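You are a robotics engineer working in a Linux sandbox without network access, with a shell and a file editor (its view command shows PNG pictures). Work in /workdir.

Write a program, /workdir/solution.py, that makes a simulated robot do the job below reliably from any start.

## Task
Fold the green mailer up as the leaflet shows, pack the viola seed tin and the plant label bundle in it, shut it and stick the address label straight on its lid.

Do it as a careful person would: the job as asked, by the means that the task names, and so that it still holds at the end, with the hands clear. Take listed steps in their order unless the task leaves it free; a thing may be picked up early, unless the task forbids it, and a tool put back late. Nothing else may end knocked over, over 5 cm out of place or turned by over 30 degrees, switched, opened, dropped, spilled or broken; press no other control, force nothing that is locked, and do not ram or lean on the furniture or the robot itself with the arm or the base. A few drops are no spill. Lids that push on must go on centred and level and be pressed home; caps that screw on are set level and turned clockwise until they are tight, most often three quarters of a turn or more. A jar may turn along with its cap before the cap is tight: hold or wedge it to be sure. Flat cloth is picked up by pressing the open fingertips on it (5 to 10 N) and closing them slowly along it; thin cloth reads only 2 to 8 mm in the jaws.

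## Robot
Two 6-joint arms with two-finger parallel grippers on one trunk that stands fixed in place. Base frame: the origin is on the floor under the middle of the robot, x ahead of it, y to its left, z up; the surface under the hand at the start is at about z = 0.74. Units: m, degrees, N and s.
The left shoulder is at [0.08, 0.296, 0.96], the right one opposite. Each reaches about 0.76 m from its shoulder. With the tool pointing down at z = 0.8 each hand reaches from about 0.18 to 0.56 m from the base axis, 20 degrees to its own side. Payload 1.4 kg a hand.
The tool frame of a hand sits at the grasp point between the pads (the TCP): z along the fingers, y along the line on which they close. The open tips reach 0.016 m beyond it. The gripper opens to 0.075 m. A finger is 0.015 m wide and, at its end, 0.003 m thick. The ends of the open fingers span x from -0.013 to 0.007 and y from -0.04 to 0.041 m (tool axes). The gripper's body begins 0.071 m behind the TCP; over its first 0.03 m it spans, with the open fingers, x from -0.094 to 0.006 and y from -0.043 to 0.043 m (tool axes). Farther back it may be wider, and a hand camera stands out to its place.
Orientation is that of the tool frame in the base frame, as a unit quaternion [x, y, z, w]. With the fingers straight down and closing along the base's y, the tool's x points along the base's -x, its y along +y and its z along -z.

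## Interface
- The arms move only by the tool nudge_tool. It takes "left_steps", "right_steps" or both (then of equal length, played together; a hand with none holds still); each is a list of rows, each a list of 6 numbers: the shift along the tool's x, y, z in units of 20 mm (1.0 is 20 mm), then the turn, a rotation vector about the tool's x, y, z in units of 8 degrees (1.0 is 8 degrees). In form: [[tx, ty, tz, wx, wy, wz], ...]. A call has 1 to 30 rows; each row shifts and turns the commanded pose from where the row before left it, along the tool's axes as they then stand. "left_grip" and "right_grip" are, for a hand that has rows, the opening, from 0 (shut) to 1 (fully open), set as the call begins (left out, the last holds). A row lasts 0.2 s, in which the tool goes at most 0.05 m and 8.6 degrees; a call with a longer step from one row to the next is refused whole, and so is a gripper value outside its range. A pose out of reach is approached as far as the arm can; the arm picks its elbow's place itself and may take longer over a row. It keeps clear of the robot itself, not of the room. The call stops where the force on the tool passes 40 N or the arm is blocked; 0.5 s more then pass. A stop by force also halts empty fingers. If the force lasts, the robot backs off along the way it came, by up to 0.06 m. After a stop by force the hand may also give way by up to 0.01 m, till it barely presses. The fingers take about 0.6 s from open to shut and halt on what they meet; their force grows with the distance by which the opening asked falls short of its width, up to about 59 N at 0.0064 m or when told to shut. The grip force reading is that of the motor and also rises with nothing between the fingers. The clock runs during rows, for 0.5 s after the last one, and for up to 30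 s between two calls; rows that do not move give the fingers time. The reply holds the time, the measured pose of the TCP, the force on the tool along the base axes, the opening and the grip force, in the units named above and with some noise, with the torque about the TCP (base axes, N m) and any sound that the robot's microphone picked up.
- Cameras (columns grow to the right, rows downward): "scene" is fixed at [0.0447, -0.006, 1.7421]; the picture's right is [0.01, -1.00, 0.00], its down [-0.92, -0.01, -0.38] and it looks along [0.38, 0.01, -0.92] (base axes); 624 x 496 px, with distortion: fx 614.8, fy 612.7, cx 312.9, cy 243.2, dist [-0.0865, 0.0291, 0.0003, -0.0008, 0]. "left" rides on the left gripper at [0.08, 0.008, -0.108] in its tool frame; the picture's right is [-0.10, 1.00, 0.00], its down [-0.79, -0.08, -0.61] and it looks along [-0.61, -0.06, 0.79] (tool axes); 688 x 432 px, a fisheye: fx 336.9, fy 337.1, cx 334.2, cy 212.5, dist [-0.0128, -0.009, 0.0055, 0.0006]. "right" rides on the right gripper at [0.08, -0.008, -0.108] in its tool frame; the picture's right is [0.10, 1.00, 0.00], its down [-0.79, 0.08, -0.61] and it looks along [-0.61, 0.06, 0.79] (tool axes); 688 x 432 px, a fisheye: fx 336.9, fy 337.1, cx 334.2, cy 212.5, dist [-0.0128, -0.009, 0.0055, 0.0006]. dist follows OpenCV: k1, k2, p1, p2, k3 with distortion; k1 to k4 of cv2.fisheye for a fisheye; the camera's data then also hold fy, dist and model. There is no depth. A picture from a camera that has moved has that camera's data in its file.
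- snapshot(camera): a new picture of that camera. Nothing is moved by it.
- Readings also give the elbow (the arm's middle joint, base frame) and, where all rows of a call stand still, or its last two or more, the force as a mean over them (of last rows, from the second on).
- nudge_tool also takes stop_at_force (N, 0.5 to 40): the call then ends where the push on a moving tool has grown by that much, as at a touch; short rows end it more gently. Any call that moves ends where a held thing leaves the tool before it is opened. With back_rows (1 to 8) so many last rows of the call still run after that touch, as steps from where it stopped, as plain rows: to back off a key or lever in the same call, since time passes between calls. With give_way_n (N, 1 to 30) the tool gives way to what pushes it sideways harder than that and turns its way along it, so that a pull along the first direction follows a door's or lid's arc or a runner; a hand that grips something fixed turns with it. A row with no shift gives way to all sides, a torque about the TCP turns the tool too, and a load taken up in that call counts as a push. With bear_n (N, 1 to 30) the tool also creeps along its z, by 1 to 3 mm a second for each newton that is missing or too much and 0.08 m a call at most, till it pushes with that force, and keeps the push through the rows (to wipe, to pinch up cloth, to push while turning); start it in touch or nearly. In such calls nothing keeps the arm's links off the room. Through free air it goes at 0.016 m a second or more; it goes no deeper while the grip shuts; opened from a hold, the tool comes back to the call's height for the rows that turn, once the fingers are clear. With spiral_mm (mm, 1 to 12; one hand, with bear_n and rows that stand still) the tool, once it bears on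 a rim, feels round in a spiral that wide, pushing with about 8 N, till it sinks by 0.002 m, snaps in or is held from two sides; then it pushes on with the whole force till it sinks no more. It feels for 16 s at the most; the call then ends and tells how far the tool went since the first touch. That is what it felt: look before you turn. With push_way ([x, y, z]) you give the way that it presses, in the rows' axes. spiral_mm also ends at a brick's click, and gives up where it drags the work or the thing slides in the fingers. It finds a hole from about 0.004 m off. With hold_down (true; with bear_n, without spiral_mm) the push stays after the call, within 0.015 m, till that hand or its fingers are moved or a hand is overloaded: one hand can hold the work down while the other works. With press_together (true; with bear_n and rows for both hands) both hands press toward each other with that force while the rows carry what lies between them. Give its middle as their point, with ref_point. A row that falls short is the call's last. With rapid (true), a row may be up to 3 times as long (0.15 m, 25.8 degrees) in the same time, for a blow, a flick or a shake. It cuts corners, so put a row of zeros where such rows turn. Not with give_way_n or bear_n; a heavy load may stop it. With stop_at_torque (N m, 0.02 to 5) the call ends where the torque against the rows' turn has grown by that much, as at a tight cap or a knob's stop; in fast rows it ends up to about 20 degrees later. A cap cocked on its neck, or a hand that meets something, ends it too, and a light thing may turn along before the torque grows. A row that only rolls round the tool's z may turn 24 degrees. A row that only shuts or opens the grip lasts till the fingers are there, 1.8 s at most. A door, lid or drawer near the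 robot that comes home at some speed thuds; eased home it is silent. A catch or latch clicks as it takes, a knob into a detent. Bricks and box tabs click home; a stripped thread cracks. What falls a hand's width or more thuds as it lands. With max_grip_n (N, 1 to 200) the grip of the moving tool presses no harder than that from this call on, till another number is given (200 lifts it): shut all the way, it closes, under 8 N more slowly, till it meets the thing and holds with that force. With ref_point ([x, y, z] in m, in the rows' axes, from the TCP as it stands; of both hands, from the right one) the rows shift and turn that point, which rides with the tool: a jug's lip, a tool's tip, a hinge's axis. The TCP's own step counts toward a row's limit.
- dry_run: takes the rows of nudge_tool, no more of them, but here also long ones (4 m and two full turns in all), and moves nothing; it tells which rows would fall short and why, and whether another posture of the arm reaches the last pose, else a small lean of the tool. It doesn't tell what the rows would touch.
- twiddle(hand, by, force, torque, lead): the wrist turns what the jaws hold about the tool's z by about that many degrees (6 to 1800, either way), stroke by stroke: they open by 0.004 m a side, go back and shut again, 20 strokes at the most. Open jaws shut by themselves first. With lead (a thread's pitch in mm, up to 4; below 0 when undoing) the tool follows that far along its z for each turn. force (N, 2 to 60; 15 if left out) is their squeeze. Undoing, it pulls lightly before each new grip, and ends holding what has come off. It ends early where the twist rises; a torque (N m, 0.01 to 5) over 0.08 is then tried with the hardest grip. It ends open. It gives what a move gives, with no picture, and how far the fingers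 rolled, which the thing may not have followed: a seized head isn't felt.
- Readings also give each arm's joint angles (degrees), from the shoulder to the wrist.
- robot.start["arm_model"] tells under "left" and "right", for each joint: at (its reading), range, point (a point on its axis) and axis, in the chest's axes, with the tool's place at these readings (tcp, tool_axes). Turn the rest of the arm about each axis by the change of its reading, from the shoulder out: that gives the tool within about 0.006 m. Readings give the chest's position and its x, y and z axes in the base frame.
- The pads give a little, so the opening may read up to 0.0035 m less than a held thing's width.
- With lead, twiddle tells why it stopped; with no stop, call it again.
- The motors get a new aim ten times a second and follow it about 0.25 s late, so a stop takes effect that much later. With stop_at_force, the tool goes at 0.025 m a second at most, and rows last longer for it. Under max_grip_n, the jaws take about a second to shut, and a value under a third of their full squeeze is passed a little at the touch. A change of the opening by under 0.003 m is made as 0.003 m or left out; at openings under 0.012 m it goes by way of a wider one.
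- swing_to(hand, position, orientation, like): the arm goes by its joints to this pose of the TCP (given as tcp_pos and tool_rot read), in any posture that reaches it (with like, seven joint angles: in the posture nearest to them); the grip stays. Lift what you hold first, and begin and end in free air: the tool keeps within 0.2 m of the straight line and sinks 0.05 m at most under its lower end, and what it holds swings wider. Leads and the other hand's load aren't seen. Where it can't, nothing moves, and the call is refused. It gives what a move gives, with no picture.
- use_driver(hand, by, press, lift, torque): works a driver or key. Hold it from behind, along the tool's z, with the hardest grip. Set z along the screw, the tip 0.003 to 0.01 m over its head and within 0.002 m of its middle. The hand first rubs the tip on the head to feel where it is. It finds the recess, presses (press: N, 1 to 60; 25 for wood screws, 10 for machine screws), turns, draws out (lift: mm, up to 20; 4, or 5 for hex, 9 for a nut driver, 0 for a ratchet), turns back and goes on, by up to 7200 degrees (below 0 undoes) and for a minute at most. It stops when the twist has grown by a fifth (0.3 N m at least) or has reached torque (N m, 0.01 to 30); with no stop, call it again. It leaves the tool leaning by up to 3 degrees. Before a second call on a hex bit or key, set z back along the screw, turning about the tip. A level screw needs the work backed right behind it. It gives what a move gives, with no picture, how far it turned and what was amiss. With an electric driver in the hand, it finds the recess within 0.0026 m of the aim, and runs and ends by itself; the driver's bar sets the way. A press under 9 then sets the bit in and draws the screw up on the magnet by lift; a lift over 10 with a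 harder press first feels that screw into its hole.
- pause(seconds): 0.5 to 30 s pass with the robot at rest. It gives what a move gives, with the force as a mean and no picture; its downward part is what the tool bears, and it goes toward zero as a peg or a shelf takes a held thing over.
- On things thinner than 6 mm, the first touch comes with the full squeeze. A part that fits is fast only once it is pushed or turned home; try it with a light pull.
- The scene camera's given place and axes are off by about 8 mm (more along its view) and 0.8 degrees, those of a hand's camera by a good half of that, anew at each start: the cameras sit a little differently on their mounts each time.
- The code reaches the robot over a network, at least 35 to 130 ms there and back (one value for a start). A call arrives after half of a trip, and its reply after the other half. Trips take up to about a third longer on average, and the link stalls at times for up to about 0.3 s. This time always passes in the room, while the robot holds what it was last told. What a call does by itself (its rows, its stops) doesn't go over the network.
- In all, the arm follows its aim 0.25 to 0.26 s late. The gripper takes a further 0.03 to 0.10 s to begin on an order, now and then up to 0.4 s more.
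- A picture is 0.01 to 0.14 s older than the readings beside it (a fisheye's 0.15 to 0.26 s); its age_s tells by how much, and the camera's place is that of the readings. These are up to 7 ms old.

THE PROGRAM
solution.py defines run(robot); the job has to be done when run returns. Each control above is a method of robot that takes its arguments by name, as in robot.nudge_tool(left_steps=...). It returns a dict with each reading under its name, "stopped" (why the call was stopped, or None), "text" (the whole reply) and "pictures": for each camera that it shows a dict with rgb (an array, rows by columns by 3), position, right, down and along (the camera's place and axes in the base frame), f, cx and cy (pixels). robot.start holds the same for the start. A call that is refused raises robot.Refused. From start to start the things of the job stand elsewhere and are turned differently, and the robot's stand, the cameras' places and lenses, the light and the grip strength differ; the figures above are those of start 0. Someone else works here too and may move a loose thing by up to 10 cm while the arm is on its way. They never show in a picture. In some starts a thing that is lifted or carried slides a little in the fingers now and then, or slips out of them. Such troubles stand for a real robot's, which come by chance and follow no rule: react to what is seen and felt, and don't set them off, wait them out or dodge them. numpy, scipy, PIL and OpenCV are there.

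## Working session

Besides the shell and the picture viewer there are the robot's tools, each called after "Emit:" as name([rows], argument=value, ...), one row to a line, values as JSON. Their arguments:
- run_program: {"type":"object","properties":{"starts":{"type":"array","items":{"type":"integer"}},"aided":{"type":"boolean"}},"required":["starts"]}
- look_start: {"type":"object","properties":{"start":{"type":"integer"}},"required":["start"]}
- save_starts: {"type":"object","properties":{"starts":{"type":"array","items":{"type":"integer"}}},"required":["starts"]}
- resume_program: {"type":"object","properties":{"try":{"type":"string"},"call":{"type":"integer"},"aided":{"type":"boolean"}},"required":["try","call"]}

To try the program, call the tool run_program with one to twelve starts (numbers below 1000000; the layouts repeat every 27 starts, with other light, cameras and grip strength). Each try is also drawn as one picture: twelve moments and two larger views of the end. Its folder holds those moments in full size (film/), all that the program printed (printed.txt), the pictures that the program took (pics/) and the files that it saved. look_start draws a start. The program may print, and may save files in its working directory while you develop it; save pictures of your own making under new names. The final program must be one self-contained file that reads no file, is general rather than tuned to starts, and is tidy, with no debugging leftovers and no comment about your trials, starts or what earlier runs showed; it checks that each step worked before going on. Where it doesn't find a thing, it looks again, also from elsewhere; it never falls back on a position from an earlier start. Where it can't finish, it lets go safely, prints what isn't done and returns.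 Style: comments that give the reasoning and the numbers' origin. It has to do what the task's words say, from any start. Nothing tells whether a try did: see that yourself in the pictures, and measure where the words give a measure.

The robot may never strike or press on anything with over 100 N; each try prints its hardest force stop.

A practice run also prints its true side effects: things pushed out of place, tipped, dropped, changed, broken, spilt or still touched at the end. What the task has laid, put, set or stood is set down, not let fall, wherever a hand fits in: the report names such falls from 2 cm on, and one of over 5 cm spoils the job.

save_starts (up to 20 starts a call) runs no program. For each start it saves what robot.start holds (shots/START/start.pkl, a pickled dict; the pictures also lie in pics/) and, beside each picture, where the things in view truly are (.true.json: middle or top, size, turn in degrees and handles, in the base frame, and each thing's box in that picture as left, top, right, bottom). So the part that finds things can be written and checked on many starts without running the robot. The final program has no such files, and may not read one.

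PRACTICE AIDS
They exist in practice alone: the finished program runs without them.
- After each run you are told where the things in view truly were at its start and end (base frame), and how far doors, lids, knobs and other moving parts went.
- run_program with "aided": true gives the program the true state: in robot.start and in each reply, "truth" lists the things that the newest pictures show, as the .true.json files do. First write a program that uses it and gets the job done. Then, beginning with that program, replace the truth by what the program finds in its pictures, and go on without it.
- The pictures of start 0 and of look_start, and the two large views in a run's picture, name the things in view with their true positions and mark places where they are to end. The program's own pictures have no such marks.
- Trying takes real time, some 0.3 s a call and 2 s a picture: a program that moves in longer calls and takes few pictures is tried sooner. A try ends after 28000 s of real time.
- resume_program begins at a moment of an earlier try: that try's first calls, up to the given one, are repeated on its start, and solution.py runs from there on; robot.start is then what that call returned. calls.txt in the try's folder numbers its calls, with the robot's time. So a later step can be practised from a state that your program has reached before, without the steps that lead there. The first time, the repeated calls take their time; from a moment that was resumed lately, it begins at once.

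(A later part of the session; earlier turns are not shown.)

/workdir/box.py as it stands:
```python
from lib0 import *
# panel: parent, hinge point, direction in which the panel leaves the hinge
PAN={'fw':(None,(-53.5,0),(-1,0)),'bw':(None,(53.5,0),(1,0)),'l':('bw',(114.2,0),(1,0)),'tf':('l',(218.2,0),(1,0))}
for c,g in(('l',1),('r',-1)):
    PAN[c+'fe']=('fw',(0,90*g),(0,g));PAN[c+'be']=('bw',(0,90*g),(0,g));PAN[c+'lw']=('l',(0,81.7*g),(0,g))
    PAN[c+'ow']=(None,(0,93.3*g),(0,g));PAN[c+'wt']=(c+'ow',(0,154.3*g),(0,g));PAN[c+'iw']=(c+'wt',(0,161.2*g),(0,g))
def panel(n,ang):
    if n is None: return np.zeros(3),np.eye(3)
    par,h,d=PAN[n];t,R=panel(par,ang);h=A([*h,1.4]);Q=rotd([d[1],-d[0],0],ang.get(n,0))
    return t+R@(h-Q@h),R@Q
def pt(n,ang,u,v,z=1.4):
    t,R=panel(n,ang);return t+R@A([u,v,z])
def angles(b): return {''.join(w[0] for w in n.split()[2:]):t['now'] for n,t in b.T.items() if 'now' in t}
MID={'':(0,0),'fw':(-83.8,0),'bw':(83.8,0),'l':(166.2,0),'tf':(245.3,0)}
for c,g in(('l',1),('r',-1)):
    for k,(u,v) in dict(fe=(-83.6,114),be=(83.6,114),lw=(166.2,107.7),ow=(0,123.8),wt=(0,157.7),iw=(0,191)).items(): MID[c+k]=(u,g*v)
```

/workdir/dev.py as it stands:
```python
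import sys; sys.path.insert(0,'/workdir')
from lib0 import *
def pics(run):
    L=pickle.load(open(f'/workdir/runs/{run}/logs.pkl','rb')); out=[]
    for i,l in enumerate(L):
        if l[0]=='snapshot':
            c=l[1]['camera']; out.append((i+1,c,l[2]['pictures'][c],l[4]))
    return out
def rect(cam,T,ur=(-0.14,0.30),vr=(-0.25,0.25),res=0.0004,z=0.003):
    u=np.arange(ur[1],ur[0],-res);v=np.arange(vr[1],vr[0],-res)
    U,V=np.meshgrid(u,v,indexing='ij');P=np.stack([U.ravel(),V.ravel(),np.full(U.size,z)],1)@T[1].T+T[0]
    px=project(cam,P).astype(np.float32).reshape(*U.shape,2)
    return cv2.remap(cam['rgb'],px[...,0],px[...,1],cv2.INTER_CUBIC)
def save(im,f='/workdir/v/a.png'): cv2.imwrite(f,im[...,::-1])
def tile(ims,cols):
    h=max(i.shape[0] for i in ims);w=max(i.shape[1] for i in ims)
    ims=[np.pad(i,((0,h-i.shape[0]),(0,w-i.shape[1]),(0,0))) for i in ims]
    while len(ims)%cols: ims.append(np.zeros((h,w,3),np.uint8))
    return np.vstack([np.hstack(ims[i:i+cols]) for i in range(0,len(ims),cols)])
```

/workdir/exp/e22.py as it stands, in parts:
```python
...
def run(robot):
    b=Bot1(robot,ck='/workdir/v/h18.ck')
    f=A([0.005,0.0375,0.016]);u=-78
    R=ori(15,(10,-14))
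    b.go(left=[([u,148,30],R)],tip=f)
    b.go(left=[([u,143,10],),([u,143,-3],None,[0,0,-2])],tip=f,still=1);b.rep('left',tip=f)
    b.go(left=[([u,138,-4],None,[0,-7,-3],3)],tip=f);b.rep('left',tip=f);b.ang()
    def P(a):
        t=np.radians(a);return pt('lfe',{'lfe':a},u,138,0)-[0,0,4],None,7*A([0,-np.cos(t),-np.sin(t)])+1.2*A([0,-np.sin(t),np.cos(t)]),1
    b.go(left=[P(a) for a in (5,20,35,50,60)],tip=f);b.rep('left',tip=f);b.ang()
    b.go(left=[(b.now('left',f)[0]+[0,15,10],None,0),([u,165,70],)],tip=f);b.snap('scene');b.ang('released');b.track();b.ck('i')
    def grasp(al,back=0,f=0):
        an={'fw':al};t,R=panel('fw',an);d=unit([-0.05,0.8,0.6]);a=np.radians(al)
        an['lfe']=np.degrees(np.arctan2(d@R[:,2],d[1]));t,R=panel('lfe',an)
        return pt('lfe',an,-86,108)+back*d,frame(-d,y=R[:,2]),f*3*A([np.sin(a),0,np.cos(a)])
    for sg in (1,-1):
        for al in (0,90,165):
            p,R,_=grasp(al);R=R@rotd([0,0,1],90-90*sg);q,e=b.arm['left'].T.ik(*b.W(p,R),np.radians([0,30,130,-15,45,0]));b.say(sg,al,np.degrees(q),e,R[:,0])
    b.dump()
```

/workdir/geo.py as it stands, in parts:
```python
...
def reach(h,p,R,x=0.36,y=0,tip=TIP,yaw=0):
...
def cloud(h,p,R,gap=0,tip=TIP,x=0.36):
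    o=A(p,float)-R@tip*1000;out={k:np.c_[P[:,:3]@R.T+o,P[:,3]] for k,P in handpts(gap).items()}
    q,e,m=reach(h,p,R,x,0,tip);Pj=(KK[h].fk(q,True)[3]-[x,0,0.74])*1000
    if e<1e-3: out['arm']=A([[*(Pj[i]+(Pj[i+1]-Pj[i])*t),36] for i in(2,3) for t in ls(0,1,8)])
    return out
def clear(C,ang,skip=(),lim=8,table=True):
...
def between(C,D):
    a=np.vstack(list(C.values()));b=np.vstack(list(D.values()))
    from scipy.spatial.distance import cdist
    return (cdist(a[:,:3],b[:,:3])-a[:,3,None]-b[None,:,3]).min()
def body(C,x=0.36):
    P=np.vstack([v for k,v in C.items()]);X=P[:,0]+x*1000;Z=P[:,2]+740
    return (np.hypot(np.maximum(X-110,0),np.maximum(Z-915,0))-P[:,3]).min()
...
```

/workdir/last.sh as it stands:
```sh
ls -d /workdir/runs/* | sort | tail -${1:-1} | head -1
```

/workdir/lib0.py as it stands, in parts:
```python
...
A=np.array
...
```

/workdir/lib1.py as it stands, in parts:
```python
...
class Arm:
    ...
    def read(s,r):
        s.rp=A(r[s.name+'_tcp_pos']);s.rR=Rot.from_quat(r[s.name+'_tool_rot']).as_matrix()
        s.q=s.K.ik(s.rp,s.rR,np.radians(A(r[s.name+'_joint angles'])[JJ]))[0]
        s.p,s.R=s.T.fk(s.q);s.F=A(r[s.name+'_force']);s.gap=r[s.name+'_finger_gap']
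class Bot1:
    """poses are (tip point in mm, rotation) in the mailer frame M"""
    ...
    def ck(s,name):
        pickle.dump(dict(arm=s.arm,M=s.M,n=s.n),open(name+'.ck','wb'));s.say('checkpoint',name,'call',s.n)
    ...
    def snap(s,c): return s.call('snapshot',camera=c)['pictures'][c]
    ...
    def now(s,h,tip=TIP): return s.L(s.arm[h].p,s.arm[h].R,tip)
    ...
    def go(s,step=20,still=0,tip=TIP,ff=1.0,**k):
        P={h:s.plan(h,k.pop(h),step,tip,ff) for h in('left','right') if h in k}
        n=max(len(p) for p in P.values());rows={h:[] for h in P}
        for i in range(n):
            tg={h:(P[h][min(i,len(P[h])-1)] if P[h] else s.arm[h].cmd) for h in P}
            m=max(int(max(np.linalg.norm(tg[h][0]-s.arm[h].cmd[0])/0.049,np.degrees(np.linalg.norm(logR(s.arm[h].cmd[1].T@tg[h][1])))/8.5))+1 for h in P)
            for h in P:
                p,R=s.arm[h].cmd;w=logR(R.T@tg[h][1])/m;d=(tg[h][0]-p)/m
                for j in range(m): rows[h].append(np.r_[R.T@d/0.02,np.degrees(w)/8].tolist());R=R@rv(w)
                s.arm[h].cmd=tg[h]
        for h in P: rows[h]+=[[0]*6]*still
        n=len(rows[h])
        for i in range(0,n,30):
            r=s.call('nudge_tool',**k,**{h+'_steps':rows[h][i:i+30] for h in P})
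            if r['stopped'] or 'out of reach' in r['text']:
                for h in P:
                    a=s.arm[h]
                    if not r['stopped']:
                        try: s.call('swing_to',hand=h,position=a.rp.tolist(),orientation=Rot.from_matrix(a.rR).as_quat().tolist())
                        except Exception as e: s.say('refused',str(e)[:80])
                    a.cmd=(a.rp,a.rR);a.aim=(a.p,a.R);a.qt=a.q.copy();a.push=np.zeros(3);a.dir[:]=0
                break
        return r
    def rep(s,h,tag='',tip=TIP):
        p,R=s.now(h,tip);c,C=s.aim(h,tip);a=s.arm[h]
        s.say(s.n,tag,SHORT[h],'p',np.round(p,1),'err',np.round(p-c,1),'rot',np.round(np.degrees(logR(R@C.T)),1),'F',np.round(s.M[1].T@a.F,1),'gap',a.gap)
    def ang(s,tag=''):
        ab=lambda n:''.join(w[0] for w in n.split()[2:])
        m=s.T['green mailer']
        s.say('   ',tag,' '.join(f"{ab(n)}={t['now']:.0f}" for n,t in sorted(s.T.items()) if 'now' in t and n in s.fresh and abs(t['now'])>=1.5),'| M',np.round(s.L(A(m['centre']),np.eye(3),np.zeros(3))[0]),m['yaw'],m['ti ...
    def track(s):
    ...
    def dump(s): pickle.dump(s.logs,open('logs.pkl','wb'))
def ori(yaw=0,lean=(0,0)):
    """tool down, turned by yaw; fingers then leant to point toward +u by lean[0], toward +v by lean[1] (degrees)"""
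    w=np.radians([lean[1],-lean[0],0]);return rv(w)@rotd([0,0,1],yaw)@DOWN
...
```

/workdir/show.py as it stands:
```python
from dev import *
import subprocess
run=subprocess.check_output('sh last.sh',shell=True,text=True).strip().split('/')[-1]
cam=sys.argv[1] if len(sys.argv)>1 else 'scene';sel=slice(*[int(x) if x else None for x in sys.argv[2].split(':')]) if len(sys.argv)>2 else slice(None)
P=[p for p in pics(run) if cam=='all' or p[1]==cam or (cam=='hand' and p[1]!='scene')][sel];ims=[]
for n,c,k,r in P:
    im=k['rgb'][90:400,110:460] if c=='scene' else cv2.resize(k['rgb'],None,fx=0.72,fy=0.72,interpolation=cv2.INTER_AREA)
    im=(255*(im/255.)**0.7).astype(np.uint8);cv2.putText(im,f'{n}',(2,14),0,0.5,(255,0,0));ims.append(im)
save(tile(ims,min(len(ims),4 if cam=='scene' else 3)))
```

```bash
cd /workdir; cp runs/030_start18/j.ck v/j18.ck
cat > g6.py <<'EOF'
from geo import *
import sys
def search(h,ear,an,e,hh,r,H,rolls,top=3,gap=0):
    an=dict(an);an[ear]=e;sg=1 if ear[0]=='l' else -1;su=1 if ear[1]=='b' else -1
    p=pt(ear,an,su*(53.5+hh),sg*(90+r),-5);out=[]
    for lu in range(-30,51,10):
        for lv in range(-10,61,10):
            if np.hypot(lu,lv)>62: continue
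            for yaw in rolls:
                R=ori(yaw,(lu,-sg*lv));m=min(reach(h,p,R,x)[2] for x in(0.35,0.41))
                if m<8: continue
                C=cloud(h,p,R,gap);cl=clear(C,an,lim=25);own=min([d for d,k,n in cl if n==ear]+[25]);oth=min([d for d,k,n in cl if n!=ear]+[25])
                o=between(C,H);sc=min(own+14,oth,o-8,body(C,0.35)-10,m,20)-0.02*np.hypot(lu,lv)
                out.append((round(sc,1),lu,lv,yaw,own,oth,round(o),round(m)))
    print(ear,e,np.round(p),*sorted(out)[::-1][:top])
H=cloud('right',[10,-55,3],ori(0,(26,10)),50)
an={'fw':79,'bw':70}
for e in (0,45,90,130,160): search('left','lfe',an,e,35,32,H,(0,-90))
an['lfe']=85
for e in (0,45,90,130,160): search('left','lbe',an,e,30,34,H,(0,-90))
EOF
time python g6.py
```

```text
lfe 0 [-66. 122.  35.] (np.float64(14.4), 20, 20, -90, 1, 17, 105, 21) (np.float64(13.6), 20, 30, -90, 1, 23, 127, 14) (np.float64(13.4), 30, 20, -90, 2, 18, 109, 14)
lfe 45 [-42. 117.  39.] (np.float64(13.0), 0, 0, 0, -1, 23, 95, 44) (np.float64(13.0), 0, 0, -90, -1, 14, 46, 46) (np.float64(12.8), 10, 0, 0, -1, 20, 91, 51)
lfe 90 [-29.  96.  42.] (np.float64(16.2), 0, 40, 0, 3, 23, 119, 47) (np.float64(16.0), 0, 50, 0, 3, 24, 119, 39) (np.float64(15.8), 10, 60, 0, 3, 23, 120, 31)
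lfe 130 [-32.  74.  41.] (np.float64(14.1), -20, 40, -90, 1, 23, 85, 39) (np.float64(14.0), 0, 0, 0, 0, 19, 55, 39) (np.float64(14.0), -10, 50, -90, 1, 23, 95, 37)
lfe 160 [-44.  62.  39.] (np.float64(11.8), 0, 10, -90, -1, 12, 21, 51) (np.float64(11.6), -10, 20, -90, 1, 12, 38, 46) (np.float64(11.4), -10, 30, -90, 1, 12, 58, 54)
lbe 0 [ 70. 124.  27.] (np.float64(13.2), 40, 10, -90, 0, 14, 69, 36) (np.float64(13.1), 40, 20, 0, 0, 14, 133, 33) (np.float64(13.1), 20, 40, -90, 0, 17, 132, 39)
lbe 45 [ 45. 119.  36.] (np.float64(13.2), 40, -10, 0, 0, 24, 60, 47) (np.float64(13.1), 20, 40, 0, 0, 22, 144, 43) (np.float64(12.8), 30, 50, 0, 0, 25, 143, 32)
lbe 90 [32. 96. 41.] (np.float64(15.8), 10, 60, 0, 3, 20, 121, 31) (np.float64(15.4), 20, 20, 0, 2, 18, 111, 48) (np.float64(15.3), 20, 30, 0, 2, 19, 120, 43)
lbe 130 [35. 73. 40.] (np.float64(15.9), 40, 40, 0, 3, 18, 97, 25) (np.float64(15.1), 40, 20, 0, 2, 19, 83, 32) (np.float64(15.0), 40, 30, 0, 2, 19, 97, 28)
lbe 160 [47. 60. 36.] (np.float64(13.0), 50, 0, 0, 2, 14, 39, 42) (np.float64(12.4), 20, 20, -90, 2, 13, 33, 52) (np.float64(12.3), 30, 20, -90, 2, 13, 30, 44)
real	0m19.889s
user	0m18.260s
sys	0m1.565s
```

```bash
cd /workdir; cat > exp/e24.py <<'EOF'
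import sys; sys.path.insert(0,'/workdir')
from lib1 import *
from box import *
def hold(b,h,p,R,F=14,grip=0.65):
    b.go(**{h:[(p+A([0,0,22]),R)],h+'_grip':grip});b.go(**{h:[(p+A([0,0,1]),),(None,None,[0,0,-F])]});b.rep(h,'hold')
def ear(b,h,name,R,hh,r,top=165):
    an=angles(b);sg=1 if name[0]=='l' else -1;su=1 if name[1]=='b' else -1
    def P(e,f=1,rr=r,off=5):
        an[name]=e;return pt(name,an,su*(53.5+hh),sg*(90+rr),-off),R,f*2.5*panel(name,an)[1][:,2]
    p=P(0,0,75,12)[0]
    b.go(**{h:[(p+[0,0,50],R),(p,),P(0,0,r,12)],h+'_grip':0});b.rep(h,'behind');b.ang()
    for e0,e1 in((10,60),(70,110),(120,top)):
        b.go(**{h:[P(e) for e in np.linspace(e0,e1,5)]},still=1);b.rep(h,e1);b.snap('scene');b.ang()
    b.go(**{h:[P(e,(e-90)/75) for e in np.linspace(top,90,5)]+[(P(80,0,r,25)[0],None,0),(P(80,0,r,25)[0]+[-20*(su>0),sg*30,50],)]});b.snap('scene');b.ang();b.track()
def run(robot):
    b=Bot1(robot,ck='/workdir/v/j18.ck');b.snap('scene')
    b.go(right=[(None,None,0),([24,-20,25],)],max_grip_n=200,left=[([-70,190,90],)])
    hold(b,'right',A([10,-55,3]),ori(0,(26,10)));b.snap('scene');b.track()
    ear(b,'left','lfe',ori(0,(0,-22)),35,32)
    ear(b,'left','lbe',ori(0,(38,-25)),30,34)
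    b.ck('k');b.dump()
EOF
cp exp/e24.py solution.py
```

```text
(no output)
```

Emit:
resume_program(try="030_start18", call=113, aided=true)

```text
start 18: the program ran to its end; ended at 241 s after 23 calls; force stops 0; side effects: sp box is still touched; picture: runs/031_start18/film.png
truly, at the start (base frame, m): green mailer middle [0.361, 0.026, 0.741], turned -80.0 degrees; viola seed tin middle [0.336, 0.333, 0.748], turned -84.0 degrees; green mailer inside top [0.365, 0.027, 0.743], turned -80.0 degrees; plant label bundle middle [0.573, 0.271, 0.748], turned 88.0 degrees; address label middle [0.583, -0.3, 0.815], turned -84.0 degrees; green mailer left inner wall middle [0.327, 0.214, 0.741], turned to 0.0 degrees (shut 90.0, open 0.0); green mailer left wall top middle [0.333, 0.182, 0.741], turned to 0.0 degrees (shut 90.0, open 0.0); green mailer left outer wall middle [0.339, 0.148, 0.741], turned to -0.0 degrees (shut 90.0, open 0.0); green mailer left front ear middle [0.259, 0.123, 0.741], turned to -0.0 degrees (shut 90.0, open 0.0); green mailer left back ear middle [0.422, 0.152, 0.741], turned to 0.0 degrees (shut 90.0, open 0.0); green mailer right front ear middle [0.3, -0.1, 0.741], turned to -0.0 degrees (shut 90.0, open 0.0); green mailer front wall middle [0.278, 0.011, 0.741], turned to 0.0 degrees (shut 90.0, open 0.0); green mailer right outer wall middle [0.383, -0.096, 0.741], turned to -0.0 degrees (shut 90.0, open 0.0); green mailer right wall top middle [0.389, -0.129, 0.741], turned to 0.0 degrees (shut 90.0, open 0.0); green mailer right inner wall middle [0.395, -0.162, 0.741], turned to 0.0 degrees (shut 90.0, open 0.0); green mailer left lid wing middle [0.506, 0.158, 0.741], turned to 0.0 degrees (shut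 90.0, open 0.0)
truly, at the end (base frame, m): green mailer middle [0.406, 0.011, 0.741], turned -85.0 degrees; viola seed tin middle [0.336, 0.333, 0.748], turned -84.0 degrees; green mailer inside top [0.41, 0.012, 0.743], turned -85.0 degrees; plant label bundle middle [0.573, 0.271, 0.748], turned 88.0 degrees; address label middle [0.583, -0.3, 0.815], turned -84.0 degrees; green mailer right outer wall middle [0.416, -0.112, 0.742], turned to 0.2 degrees (shut 90.0, open 0.0); green mailer front wall middle [0.34, 0.006, 0.769], turned to 66.1 degrees (shut 90.0, open 0.0); green mailer right front ear middle [0.35, -0.107, 0.768], turned to -1.0 degrees (shut 90.0, open 0.0); green mailer right back ear middle [0.486, -0.095, 0.765], turned to 0.1 degrees (shut 90.0, open 0.0); green mailer back wall middle [0.477, 0.018, 0.766], turned to 53.2 degrees (shut 90.0, open 0.0); green mailer left back ear middle [0.45, 0.111, 0.778], turned to 75.6 degrees (shut 90.0, open 0.0); green mailer left wall top middle [0.392, 0.169, 0.742], turned to 0.4 degrees (shut 90.0, open 0.0); green mailer right wall top middle [0.419, -0.146, 0.742], turned to 0.6 degrees (shut 90.0, open 0.0); green mailer left inner wall middle [0.389, 0.202, 0.742], turned to -0.0 degrees (shut 90.0, open 0.0); green mailer left outer wall middle [0.395, 0.135, 0.742], turned to 0.0 degrees (shut 90.0, open 0.0); green mailer left front ear middle [0.354, 0.099, 0.778], turned to 85.4 degrees (shut 90.0, open 0.0)
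truly, parts that move: green mailer left inner wall turns from 90 (shut) to 0 (open) degrees: 0 at the start, 0 to 0 on the way, -0 at the end; green mailer left wall top turns from 90 (shut) to 0 (open) degrees: 0 at the start, 0 to 0.5 on the way, 0.4 at the end; green mailer left outer wall turns from 90 (shut) to 0 (open) degrees: -0 at the start, -0 to 0.1 on the way, 0 at the end; green mailer left front ear turns from 90 (shut) to 0 (open) degrees: -0 at the start, -8.5 to 162.8 on the way, 85.4 at the end; green mailer left back ear turns from 90 (shut) to 0 (open) degrees: 0 at the start, -6.5 to 146.3 on the way, 75.6 at the end; green mailer right front ear turns from 90 (shut) to 0 (open) degrees: -0 at the start, -6.9 to 1.2 on the way, -1 at the end; green mailer front wall turns from 90 (shut) to 0 (open) degrees: 0 at the start, 0 to 138.1 on the way, 66.1 at the end; green mailer right outer wall turns from 90 (shut) to 0 (open) degrees: -0 at the start, -0 to 0.6 on the way, 0.2 at the end
```

```bash
cd /workdir; cat $(sh last.sh)/log.txt; python show.py scene 2:
```

```text
117 hold R p [  8.  -56.3   3.5] err [-2.  -1.3 -0.5] rot [-0.4  0.2  0.5] F [-3.7 -0.5 26.9] gap 0.0486
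   track [405.1  11.6] 5.0 res 3.2 12
119 behind L p [-73.2 123.5  31.3] err [ 0.2  1.5 -1.8] rot [0.3 0.3 0.2] F [-1.2  2.8  1.8] gap 0.0
     bw=60 fw=79 lfe=7 | M [-0. -1.  1.] -85.0 0 
120 60 L p [-32.7 109.6  40.3] err [ 3.5 -2.  -0.2] rot [-0.2 -0.3  0.3] F [-1.3  2.2  0.2] gap 0.0
     bw=60 fw=88 lfe=53 | M [-0. -1.  1.] -85.0 0 
122 110 L p [-34.2  82.1  41.9] err [-5.5 -3.  -0.1] rot [-0.1  0.8 -0.4] F [-1.5  2.7  1.6] gap 0.0
     bw=60 fw=79 lfe=111 | M [-0. -1.  1.] -85.0 0 
124 165 L p [-56.8  60.   35.4] err [-10.7  -0.8  -3.1] rot [-0.   1.5 -0.6] F [ 1.6 -0.4  0.1] gap 0.0
     bw=60 fw=58 lfe=163 | M [-0. -1.  1.] -85.0 0 
     bw=60 fw=66 lfe=85 | M [-0. -1.  1.] -85.0 0 
   track [405.5  11.5] 4.9 res 0.7 12
128 behind L p [ 85.2 136.6  17. ] err [ 5.2 12.6 -3.7] rot [ 2.3 -0.2  2.2] F [0.2 3.3 2.1] gap 0.0
     bw=60 fw=66 lbe=-6 llw=2 | M [-1. -0.  1.] -85.0 0 
129 60 L p [ 41.  109.1  39.2] err [-4.7 -3.4 -1.3] rot [ 0.3  0.8 -0.7] F [ 0.8  0.  -1.3] gap 0.0
     bw=60 fw=66 lbe=65 lfe=85 llw=2 | M [-1. -0.  1.] -85.0 0 
131 110 L p [36.3 77.4 44.7] err [-2.5 -7.   0.3] rot [-0.5  0.5 -1.1] F [-2.9  1.5  1.6] gap 0.0
     bw=60 fw=66 lbe=106 lfe=85 llw=2 | M [ 0. -1.  1.] -85.0 0 
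133 165 L p [59.3 61.3 32.5] err [ 3.8  2.5 -2.4] rot [ 0.8 -0.3  0.7] F [-2.1  1.3  0.9] gap 0.0
     bw=51 fw=66 lbe=146 lfe=85 llw=2 | M [ 0. -1.  1.] -85.0 0 
     bw=53 fw=66 lbe=76 lfe=85 | M [ 0. -1.  1.] -85.0 0 
   track [405.6  11.6] 4.9 res 0.9 12
checkpoint k call 136
```

View /workdir/v/a.png

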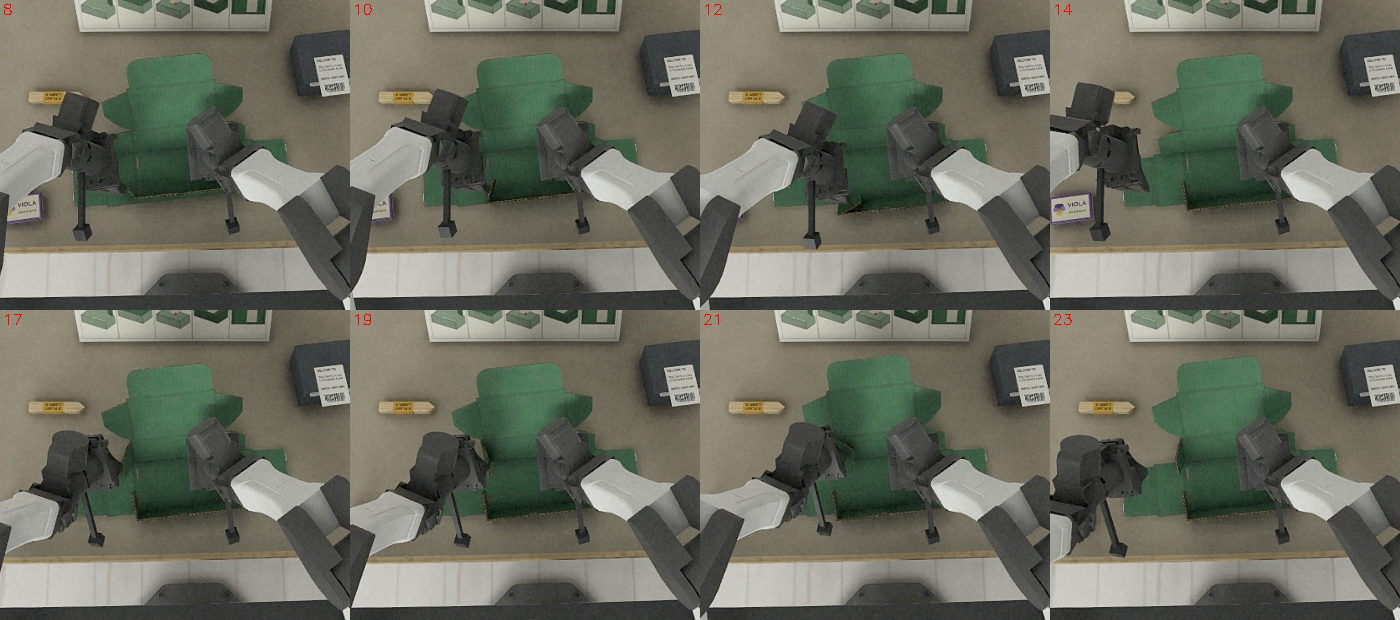

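```bash
cd /workdir; cp runs/031_start18/k.ck v/k18.ck
cat > exp/e25.py <<'EOF'
import sys; sys.path.insert(0,'/workdir')
from lib1 import *
from box import *
def run(robot):
    b=Bot1(robot,ck='/workdir/v/k18.ck');b.snap('scene')
    f=A([0.005,0.0375,0.016]);u=0
    R=ori(15,(10,-14))
    b.go(left=[([u,200,90],),([u,229,30],R)],tip=f,left_grip=1)
    b.go(left=[([u,224,10],),([u,224,-3],None,[0,0,-2])],tip=f,still=1);b.rep('left',tip=f)
    b.go(left=[([u,219,-4],None,[0,-6,-3],3)],tip=f);b.rep('left',tip=f);b.ang()
    def P(a):
        t=np.radians(a);return pt('liw',{'low':a},u,219,0)-[0,0,4],None,5*A([0,-np.cos(t),-np.sin(t)])+1.2*A([0,-np.sin(t),np.cos(t)]),1
    b.go(left=[P(a) for a in (2,8,16,25,35,45)],tip=f);b.rep('left',tip=f);b.ang()
    b.go(left=[(b.now('left',f)[0]+[0,15,10],None,0),([u,260,90],)],tip=f);b.snap('scene');b.ang('released');b.track();b.ck('l')
    g=A([-0.003,-0.039,0.016])
    def S(a,t=0,i=0,r=46,F=2.5):
        an={'low':a,'lwt':t,'liw':i};lean=np.interp(a+t+i,[30,90,180],[-30,-22,0])
        return pt('liw',an,0,161.2+r,-3),ori(0,(10,lean)),F*panel('liw',an)[1][:,2]
    b.go(left=[([0,240,40],ori(0,(10,-30))),([0,235,12],),([0,205,14],)],tip=g);b.rep('left','under',tip=g);b.ang()
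    for W in ([S(a) for a in (20,35,50,65)],[S(a) for a in (75,85,92)],[S(92,t,F=5) for t in (15,30,45)],[S(90,t,F=5) for t in (60,75,90)],[S(90,90,i,F=5) for i in (15,30,45)],[S(90,90,i,F=5) for i in (60,75)]):
        b.go(left=W,tip=g,still=1);b.rep('left',tip=g);b.snap('scene');b.ang()
    b.ck('m')
    b.go(left=[([0,90,14],None,0,4)],left_grip=0,max_grip_n=30,still=5);b.rep('left');b.snap('scene');b.ang()
    b.go(left=[(None,),(None,),([0,90,110],)],left_grip=0.5);b.go(left=[([0,190,130],)]);b.snap('scene');b.ang();b.track();b.ck('n')
    b.dump()
EOF
cp exp/e25.py solution.py
```

```text
(no output)
```

Emit:
resume_program(try="031_start18", call=136, aided=true)

```text
start 18: the program ran to its end; ended at 270 s after 25 calls; force stops 2, the hardest at 40 N; side effects: sp box is still touched; picture: runs/032_start18/film.png
truly, at the start (base frame, m): green mailer middle [0.361, 0.026, 0.741], turned -80.0 degrees; viola seed tin middle [0.336, 0.333, 0.748], turned -84.0 degrees; green mailer inside top [0.365, 0.027, 0.743], turned -80.0 degrees; plant label bundle middle [0.573, 0.271, 0.748], turned 88.0 degrees; address label middle [0.583, -0.3, 0.815], turned -84.0 degrees; green mailer left inner wall middle [0.327, 0.214, 0.741], turned to 0.0 degrees (shut 90.0, open 0.0); green mailer left wall top middle [0.333, 0.182, 0.741], turned to 0.0 degrees (shut 90.0, open 0.0); green mailer left outer wall middle [0.339, 0.148, 0.741], turned to -0.0 degrees (shut 90.0, open 0.0); green mailer left front ear middle [0.259, 0.123, 0.741], turned to -0.0 degrees (shut 90.0, open 0.0); green mailer left back ear middle [0.422, 0.152, 0.741], turned to 0.0 degrees (shut 90.0, open 0.0); green mailer right front ear middle [0.3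, -0.1, 0.741], turned to -0.0 degrees (shut 90.0, open 0.0); green mailer front wall middle [0.278, 0.011, 0.741], turned to 0.0 degrees (shut 90.0, open 0.0); green mailer right outer wall middle [0.383, -0.096, 0.741], turned to -0.0 degrees (shut 90.0, open 0.0); green mailer right wall top middle [0.389, -0.129, 0.741], turned to 0.0 degrees (shut 90.0, open 0.0); green mailer right inner wall middle [0.395, -0.162, 0.741], turned to 0.0 degrees (shut 90.0, open 0.0); green mailer left lid wing middle [0.506, 0.158, 0.741], turned to 0.0 degrees (shut 90.0, open 0.0)
truly, at the end (base frame, m): green mailer middle [0.412, -0.009, 0.741], turned -83.0 degrees; viola seed tin middle [0.333, 0.333, 0.748], turned -86.0 degrees; green mailer inside top [0.416, -0.008, 0.743], turned -83.0 degrees; plant label bundle middle [0.573, 0.271, 0.748], turned 88.0 degrees; address label middle [0.583, -0.3, 0.815], turned -84.0 degrees; green mailer front wall middle [0.349, -0.017, 0.77], turned to 69.2 degrees (shut 90.0, open 0.0); green mailer back wall middle [0.483, 0.0, 0.767], turned to 55.5 degrees (shut 90.0, open 0.0); green mailer right outer wall middle [0.428, -0.132, 0.742], turned to 0.1 degrees (shut 90.0, open 0.0); green mailer right front ear middle [0.363, -0.129, 0.769], turned to -1.0 degrees (shut 90.0, open 0.0); green mailer right back ear middle [0.496, -0.112, 0.766], turned to 0.1 degrees (shut 90.0, open 0.0); green mailer right wall top middle [0.432, -0.165, 0.742], turned to 0.6 degrees (shut 90.0, open 0.0); green mailer left front ear middle [0.359, 0.077, 0.777], turned to 85.4 degrees (shut 90.0, open 0.0); green mailer left back ear middle [0.451, 0.093, 0.778], turned to 75.3 degrees (shut 90.0, open 0.0); green mailer lid middle [0.529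, 0.006, 0.835], turned to 0.1 degrees (shut 90.0, open 0.0); green mailer left inner wall middle [0.388, 0.181, 0.742], turned to -0.1 degrees (shut 90.0, open 0.0); green mailer left wall top middle [0.392, 0.148, 0.742], turned to 0.1 degrees (shut 90.0, open 0.0)
truly, parts that move: green mailer left inner wall turns from 90 (shut) to 0 (open) degrees: 0 at the start, -0.1 to 0 on the way, -0.1 at the end; green mailer left wall top turns from 90 (shut) to 0 (open) degrees: 0 at the start, 0 to 0.5 on the way, 0.1 at the end; green mailer left outer wall turns from 90 (shut) to 0 (open) degrees: -0 at the start, -0 to 0.1 on the way, 0.1 at the end; green mailer left front ear turns from 90 (shut) to 0 (open) degrees: -0 at the start, -0 to 162.8 on the way, 85.4 at the end; green mailer left back ear turns from 90 (shut) to 0 (open) degrees: 0 at the start, -6.5 to 146.3 on the way, 75.3 at the end; green mailer right front ear turns from 90 (shut) to 0 (open) degrees: -0 at the start, -1 to -0 on the way, -1 at the end; green mailer front wall turns from 90 (shut) to 0 (open) degrees: 0 at the start, 0 to 88.5 on the way, 69.2 at the end; green mailer right outer wall turns from 90 (shut) to 0 (open) degrees: -0 at the start, -0 to 0.2 on the way, 0.1 at the end
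```

```bash
cd /workdir; cat $(sh last.sh)/log.txt; python show.py scene 2:
```

```text
  ! 139 stopped in row 4 (left hand): the force on the tool passed its limit at 40 N (the readings are from after the stop); the commanded pose is now the measured one
139  L p [ -5.9 225.5  -3.9] err [0. 0. 0.] rot [0. 0. 0.] F [-0.7 -0.4  0.7] gap 0.0748
140  L p [ -6.4 199.7  -3.8] err [ -6.4 -19.3   0.2] rot [-3.1  1.3 -0.3] F [-0.5  0.3  0.7] gap 0.0751
     bw=55 fw=66 lbe=75 lfe=85 | M [  5. -17.   1.] -84.0 0 
141  L p [ -5.2 164.1  83.9] err [ -5.2 -19.1  -1.4] rot [-4.1  1.  -0.4] F [-0.4  0.6 -1.4] gap 0.0751
     bw=55 fw=66 lbe=75 lfe=85 | M [  7. -21.   1.] -83.0 0 
    released bw=55 fw=66 lbe=75 lfe=85 | M [  7. -21.   1.] -83.0 0 
   track [413.7  -9.4] 6.9 res 0.7 12
checkpoint l call 143
  ! 144 stopped in row 7 (left hand): the force on the tool passed its limit at 40 N (the readings are from after the stop); the commanded pose is now the measured one
144 under L p [ -0.5 239.1  36.1] err [0. 0. 0.] rot [0. 0. 0.] F [-0.7 -0.4  1.9] gap 0.0748
     bw=55 fw=66 lbe=75 lfe=85 | M [0. 0. 1.] -83.0 0 
145  L p [ -0.2 134.1 111.5] err [ -0.2 -11.3   8.7] rot [-2.6 -0.5 -0.9] F [ 0.4  0.9 -1.4] gap 0.0751
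     bw=55 fw=66 lbe=75 lfe=85 | M [0. 0. 1.] -83.0 0 
147  L p [ -3.2  83.3 118. ] err [ -3.2 -10.4   2.6] rot [-2.1  0.3 -0.8] F [-1.7  0.7 -0.5] gap 0.0751
     bw=55 fw=66 lbe=75 lfe=85 llw=2 | M [0. 0. 1.] -83.0 0 
149  L p [-10.8  47.3  91.7] err [-10.8  -8.2  -9.9] rot [-0.7  1.9 -0.7] F [-2.3  1.7  0. ] gap 0.0751
     bw=55 fw=66 lbe=75 lfe=85 llw=2 | M [0. 0. 1.] -83.0 0 
151  L p [-11.4  54.3  45.3] err [-11.4  13.9 -21.5] rot [ 3.3  2.5 -0.2] F [-1.9  1.4 -0.1] gap 0.0751
     bw=55 fw=66 lbe=75 lfe=85 | M [0. 0. 1.] -83.0 0 
153  L p [-13.   84.4   9.1] err [-13.   33.6 -23.9] rot [6.3 3.1 0.1] F [ 1.2 -0.9 -0.3] gap 0.0751
     bw=55 fw=66 lbe=75 lfe=85 | M [0. 0. 1.] -83.0 0 
155  L p [-10.7 104.1   2.8] err [-10.7  33.8 -16.3] rot [6.1 2.6 0. ] F [ 0.7 -2.3 -0.2] gap 0.0751
     bw=55 fw=68 lbe=75 lfe=66 | M [1. 2. 1.] -84.0 0 
checkpoint m call 156
157  L p [-1.6 92.5 11.2] err [-1.6  2.5 -2.8] rot [0.9 0.7 0. ] F [ 0.1  0.2 -0.6] gap 0.002
     bw=56 fw=69 lbe=75 lfe=86 | M [-2.  1.  2.] -83.0 0 
     bw=56 fw=69 lbe=75 lfe=85 | M [-2.  1.  1.] -83.0 0 
   track [412.3  -8.6] 7.3 res 0.9 12
checkpoint n call 161
```

View /workdir/v/a.png

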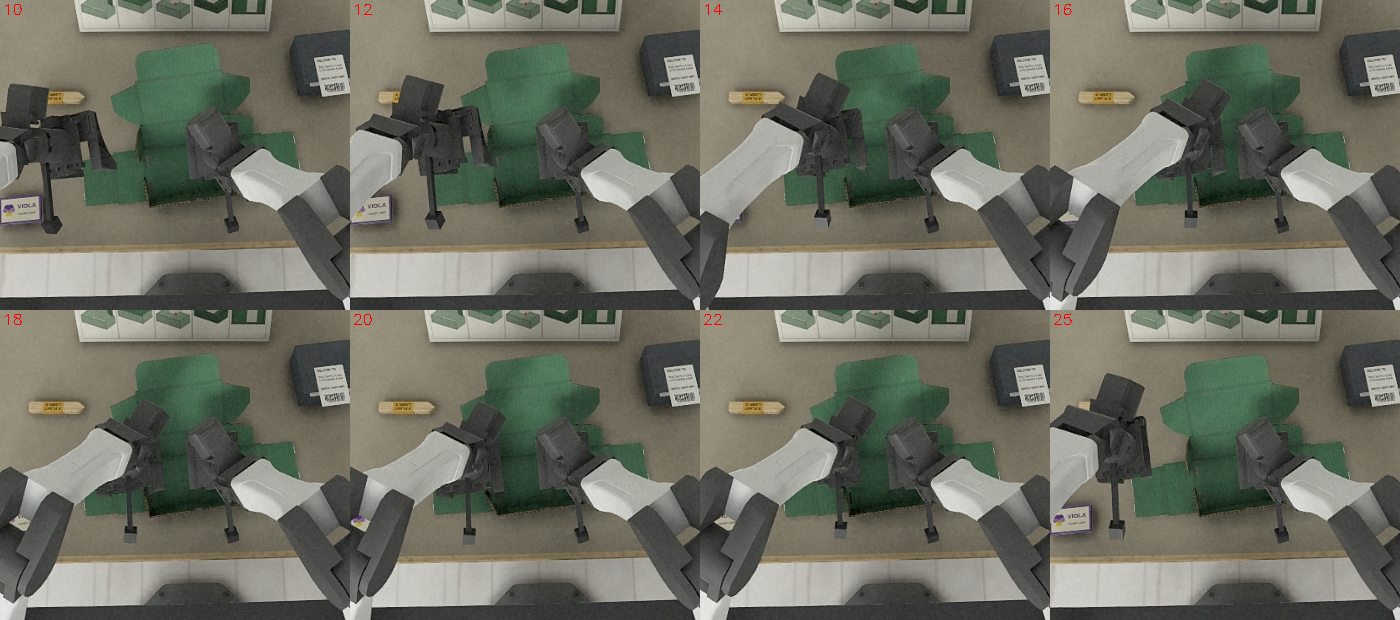

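```bash
cd /workdir
python - <<'EOF'
s=open('lib1.py').read()
s=s.replace("""                for h in P:
                    a=s.arm[h]
                    if not r['stopped']:""","""                for h in (s.arm if r['stopped'] else P):
                    a=s.arm[h]
                    if not r['stopped']:""")
open('lib1.py','w').write(s)
s=open('exp/e25.py').read()
s=s.replace("([u,224,10],),([u,224,-3],None,[0,0,-2])]","([u,224,5],),([u,224,-3],None,[0,0,-2],4)]")
s=s.replace("""    def S(a,t=0,i=0,r=46,F=2.5):""","""    def S(a,t=0,i=0,r=44,F=2.5):""").replace("[-30,-22,0]","[-30,-18,0]")
s=s.replace("""    b.go(left=[([0,240,40],ori(0,(10,-30))),([0,235,12],),([0,205,14],)],tip=g);b.rep('left','under',tip=g);b.ang()
    for W in ([S(a) for a in (20,35,50,65)],[S(a) for a in (75,85,92)],""","""    b.go(left=[([0,245,70],ori(0,(10,-30)))],left_grip=0);b.go(left=[([0,235,18],),([0,205,18],)]);b.rep('left','under');b.ang()
    b.go(left=[S(a) for a in (20,35,50,65,75,85)]);b.rep('left');b.ang()
    b.go(left=[S(85)+(3,)],tip=g,left_grip=1,step=13);b.rep('left',tip=g);b.ang()
    for W in ([S(a) for a in (88,92)],""")
open('exp/e25.py','w').write(s)
EOF
cp exp/e25.py solution.py
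```

```text
(no output)
```

Emit:
resume_program(try="031_start18", call=136, aided=true)

```text
start 18: the program ran to its end; ended at 272 s after 26 calls; force stops 0; side effects: sp box is still touched; picture: runs/033_start18/film.png
truly, at the start (base frame, m): green mailer middle [0.361, 0.026, 0.741], turned -80.0 degrees; viola seed tin middle [0.336, 0.333, 0.748], turned -84.0 degrees; green mailer inside top [0.365, 0.027, 0.743], turned -80.0 degrees; plant label bundle middle [0.573, 0.271, 0.748], turned 88.0 degrees; address label middle [0.583, -0.3, 0.815], turned -84.0 degrees; green mailer left inner wall middle [0.327, 0.214, 0.741], turned to 0.0 degrees (shut 90.0, open 0.0); green mailer left wall top middle [0.333, 0.182, 0.741], turned to 0.0 degrees (shut 90.0, open 0.0); green mailer left outer wall middle [0.339, 0.148, 0.741], turned to -0.0 degrees (shut 90.0, open 0.0); green mailer left front ear middle [0.259, 0.123, 0.741], turned to -0.0 degrees (shut 90.0, open 0.0); green mailer left back ear middle [0.422, 0.152, 0.741], turned to 0.0 degrees (shut 90.0, open 0.0); green mailer right front ear middle [0.3, -0.1, 0.741], turned to -0.0 degrees (shut 90.0, open 0.0); green mailer front wall middle [0.278, 0.011, 0.741], turned to 0.0 degrees (shut 90.0, open 0.0); green mailer right outer wall middle [0.383, -0.096, 0.741], turned to -0.0 degrees (shut 90.0, open 0.0); green mailer right wall top middle [0.389, -0.129, 0.741], turned to 0.0 degrees (shut 90.0, open 0.0); green mailer right inner wall middle [0.395, -0.162, 0.741], turned to 0.0 degrees (shut 90.0, open 0.0); green mailer left lid wing middle [0.506, 0.158, 0.741], turned to 0.0 degrees (shut 90.0, open 0.0)
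truly, at the end (base frame, m): green mailer middle [0.406, 0.012, 0.741], turned -85.0 degrees; viola seed tin middle [0.336, 0.333, 0.748], turned -84.0 degrees; green mailer inside top [0.41, 0.012, 0.743], turned -85.0 degrees; plant label bundle middle [0.573, 0.271, 0.748], turned 88.0 degrees; address label middle [0.583, -0.3, 0.815], turned -84.0 degrees; green mailer right outer wall middle [0.417, -0.112, 0.742], turned to 0.2 degrees (shut 90.0, open 0.0); green mailer front wall middle [0.342, 0.006, 0.77], turned to 68.0 degrees (shut 90.0, open 0.0); green mailer right front ear middle [0.352, -0.107, 0.768], turned to -0.9 degrees (shut 90.0, open 0.0); green mailer right back ear middle [0.487, -0.095, 0.765], turned to 0.1 degrees (shut 90.0, open 0.0); green mailer back wall middle [0.478, 0.018, 0.766], turned to 53.3 degrees (shut 90.0, open 0.0); green mailer right wall top middle [0.42, -0.146, 0.742], turned to 0.5 degrees (shut 90.0, open 0.0); green mailer right inner wall middle [0.423, -0.179, 0.742], turned to -0.0 degrees (shut 90.0, open 0.0); green mailer left inner wall middle [0.389, 0.202, 0.745], turned to -1.5 degrees (shut 90.0, open 0.0); green mailer left wall top middle [0.392, 0.169, 0.744], turned to 2.5 degrees (shut 90.0, open 0.0); green mailer right lid wing middle [0.536, -0.081, 0.832], turned to 0.1 degrees (shut 90.0, open 0.0); green mailer left front ear middle [0.353, 0.106, 0.777], turned to 68.4 degrees (shut 90.0, open 0.0)
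truly, parts that move: green mailer left inner wall turns from 90 (shut) to 0 (open) degrees: 0 at the start, -1.6 to 0 on the way, -1.5 at the end; green mailer left wall top turns from 90 (shut) to 0 (open) degrees: 0 at the start, 0 to 2.5 on the way, 2.5 at the end; green mailer left outer wall turns from 90 (shut) to 0 (open) degrees: -0 at the start, -0 to 1.8 on the way, 1.8 at the end; green mailer left front ear turns from 90 (shut) to 0 (open) degrees: -0 at the start, -0 to 85.4 on the way, 68.4 at the end; green mailer left back ear turns from 90 (shut) to 0 (open) degrees: 0 at the start, 0 to 75.6 on the way, 75.5 at the end; green mailer right front ear turns from 90 (shut) to 0 (open) degrees: -0 at the start, -1 to -0 on the way, -0.9 at the end; green mailer front wall turns from 90 (shut) to 0 (open) degrees: 0 at the start, 0 to 68 on the way, 68 at the end; green mailer right outer wall turns from 90 (shut) to 0 (open) degrees: -0 at the start, -0 to 0.2 on the way, 0.2 at the end
```

```bash
cd /workdir; cat $(sh last.sh)/log.txt; python show.py scene 2:
```

```text
139  L p [ -5.7 224.1  -4.7] err [-5.7  0.1 -1.7] rot [0.3 0.8 0.2] F [-1.6  1.1  6.2] gap 0.0748
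140  L p [ -5.8 215.9  -4.3] err [-5.8 -3.1 -0.3] rot [-0.5  1.2  0.2] F [-2.5  7.   6.4] gap 0.0751
     bw=53 fw=66 lbe=76 lfe=85 | M [0. 0. 1.] -85.0 0 
141  L p [ -3.6 168.7  82.7] err [ -3.6 -14.4  -2.6] rot [-2.   0.6 -0.4] F [ 1.1 -0.6 -1.4] gap 0.0751
     bw=53 fw=66 lbe=76 lfe=85 liw=-2 low=2 lwt=2 | M [0. 0. 1.] -85.0 0 
    released bw=53 fw=66 liw=-2 lwt=2 | M [0. 0. 1.] -85.0 0 
   track [405.8  11.9] 5.1 res 2.5 12
checkpoint l call 143
145 under L p [ -1.6 204.   17.5] err [-1.6 -1.  -0.5] rot [-0.   0.4 -0.1] F [ 1.2  1.3 -1.1] gap 0.0
     bw=53 fw=66 lbe=76 lfe=85 liw=-2 low=2 lwt=2 | M [0. 0. 1.] -85.0 0 
146  L p [ -1.9  93.  114.5] err [ -1.9 -14.4   2. ] rot [-2.6  0.2 -0.8] F [-2.   1.6 -1. ] gap 0.0
     bw=53 fw=66 lbe=76 lfe=85 llw=2 low=2 | M [0. 0. 1.] -85.0 0 
147  L p [ -2.   94.5 118.7] err [ -2.  -12.9   6.2] rot [-2.4 -0.2 -0.9] F [ 1.9 -1.1 -1. ] gap 0.0751
     bw=53 fw=66 lbe=76 lfe=85 liw=-2 low=2 lwt=2 | M [0. 0. 1.] -85.0 0 
148  L p [ -2.4  82.6 116.2] err [ -2.4 -11.2   2.8] rot [-2.3  0.6 -0.8] F [-1.3 -0.2 -0.4] gap 0.0751
     bw=53 fw=66 lbe=76 lfe=85 liw=-2 low=2 lwt=2 | M [0. 0. 1.] -85.0 0 
150  L p [-9.1 47.4 90.7] err [-9.1 -9.6 -9.6] rot [-1.   1.7 -1. ] F [-1.9  1.6 -0.3] gap 0.0751
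     bw=53 fw=66 lbe=76 lfe=85 llw=2 low=2 lwt=2 | M [0. 0. 1.] -85.0 0 
152  L p [-11.8  54.1  44.5] err [-11.8  11.7 -22.3] rot [ 3.3  2.9 -0.3] F [-2.7  2.7 -0.3] gap 0.0751
     bw=53 fw=66 lbe=76 lfe=85 liw=-2 low=2 lwt=2 | M [0. 0. 1.] -85.0 0 
154  L p [-12.4  82.7  11.1] err [-12.4  30.5 -23.3] rot [6.  3.1 0.2] F [0.4 0.1 0.9] gap 0.0751
     bw=53 fw=66 lbe=76 lfe=85 liw=-2 low=2 lwt=2 | M [0. 0. 1.] -85.0 0 
156  L p [-10.1 101.6   7. ] err [-10.1  30.9 -14.1] rot [5.7 2.3 0.2] F [ 1.1 -1.1 -1.2] gap 0.0751
     bw=53 fw=68 lbe=76 lfe=66 liw=-2 low=2 lwt=2 | M [0. 0. 1.] -85.0 0 
checkpoint m call 157
158  L p [-0.5 93.8 10.4] err [-0.5  3.8 -3.6] rot [1.2 0.4 0.2] F [ 0.4 -0.3 -0.8] gap 0.0099
     bw=53 fw=68 lbe=76 lfe=69 liw=-2 low=2 lwt=2 | M [0. 0. 1.] -85.0 0 
     bw=53 fw=68 lfe=68 liw=-2 lwt=2 | M [0. 0. 1.] -85.0 0 
   track [406.1  12. ] 5.2 res 3.2 12
checkpoint n call 162
```

View /workdir/v/a.png

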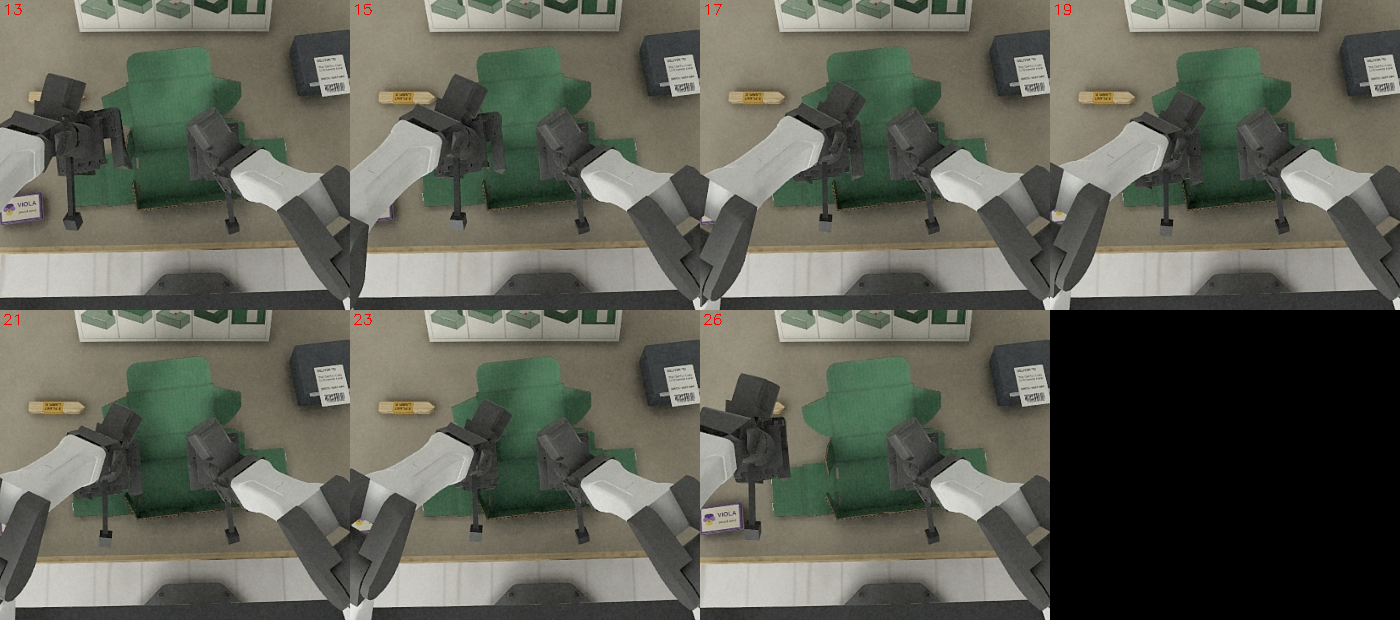

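```bash
cd /workdir; cat > exp/e26.py <<'EOF'
import sys; sys.path.insert(0,'/workdir')
from lib1 import *
from box import *
def run(robot):
    b=Bot1(robot,ck='/workdir/v/k18.ck');b.snap('scene')
    f=A([0.005,0.0375,0.016]);u=4
    R=ori(15,(10,-14))
    b.go(left=[([u,200,90],),([u,229,30],R)],tip=f,left_grip=1)
    b.go(left=[([u,224,5],),([u,224,-3],None,[0,0,-2],4)],tip=f,still=1);b.rep('left',tip=f)
    b.go(left=[([u,219,-4],None,[0,-7,-3],3)],tip=f);b.rep('left',tip=f);b.snap('left')
    def P(a):
        t=np.radians(a);return pt('liw',{'low':a},u,219,0)-[0,0,4],None,7*A([0,-np.cos(t),-np.sin(t)])+1.2*A([0,-np.sin(t),np.cos(t)]),1
    for a in (0,2,4,7,10,14,18,24,30,37,45):
        b.go(left=[P(a)],tip=f);b.rep('left',a,tip=f);b.ang()
        if a>5 and angles(b)['low']+angles(b)['lwt']<5: break
    b.dump()
EOF
cp exp/e26.py solution.py
```

```text
(no output)
```

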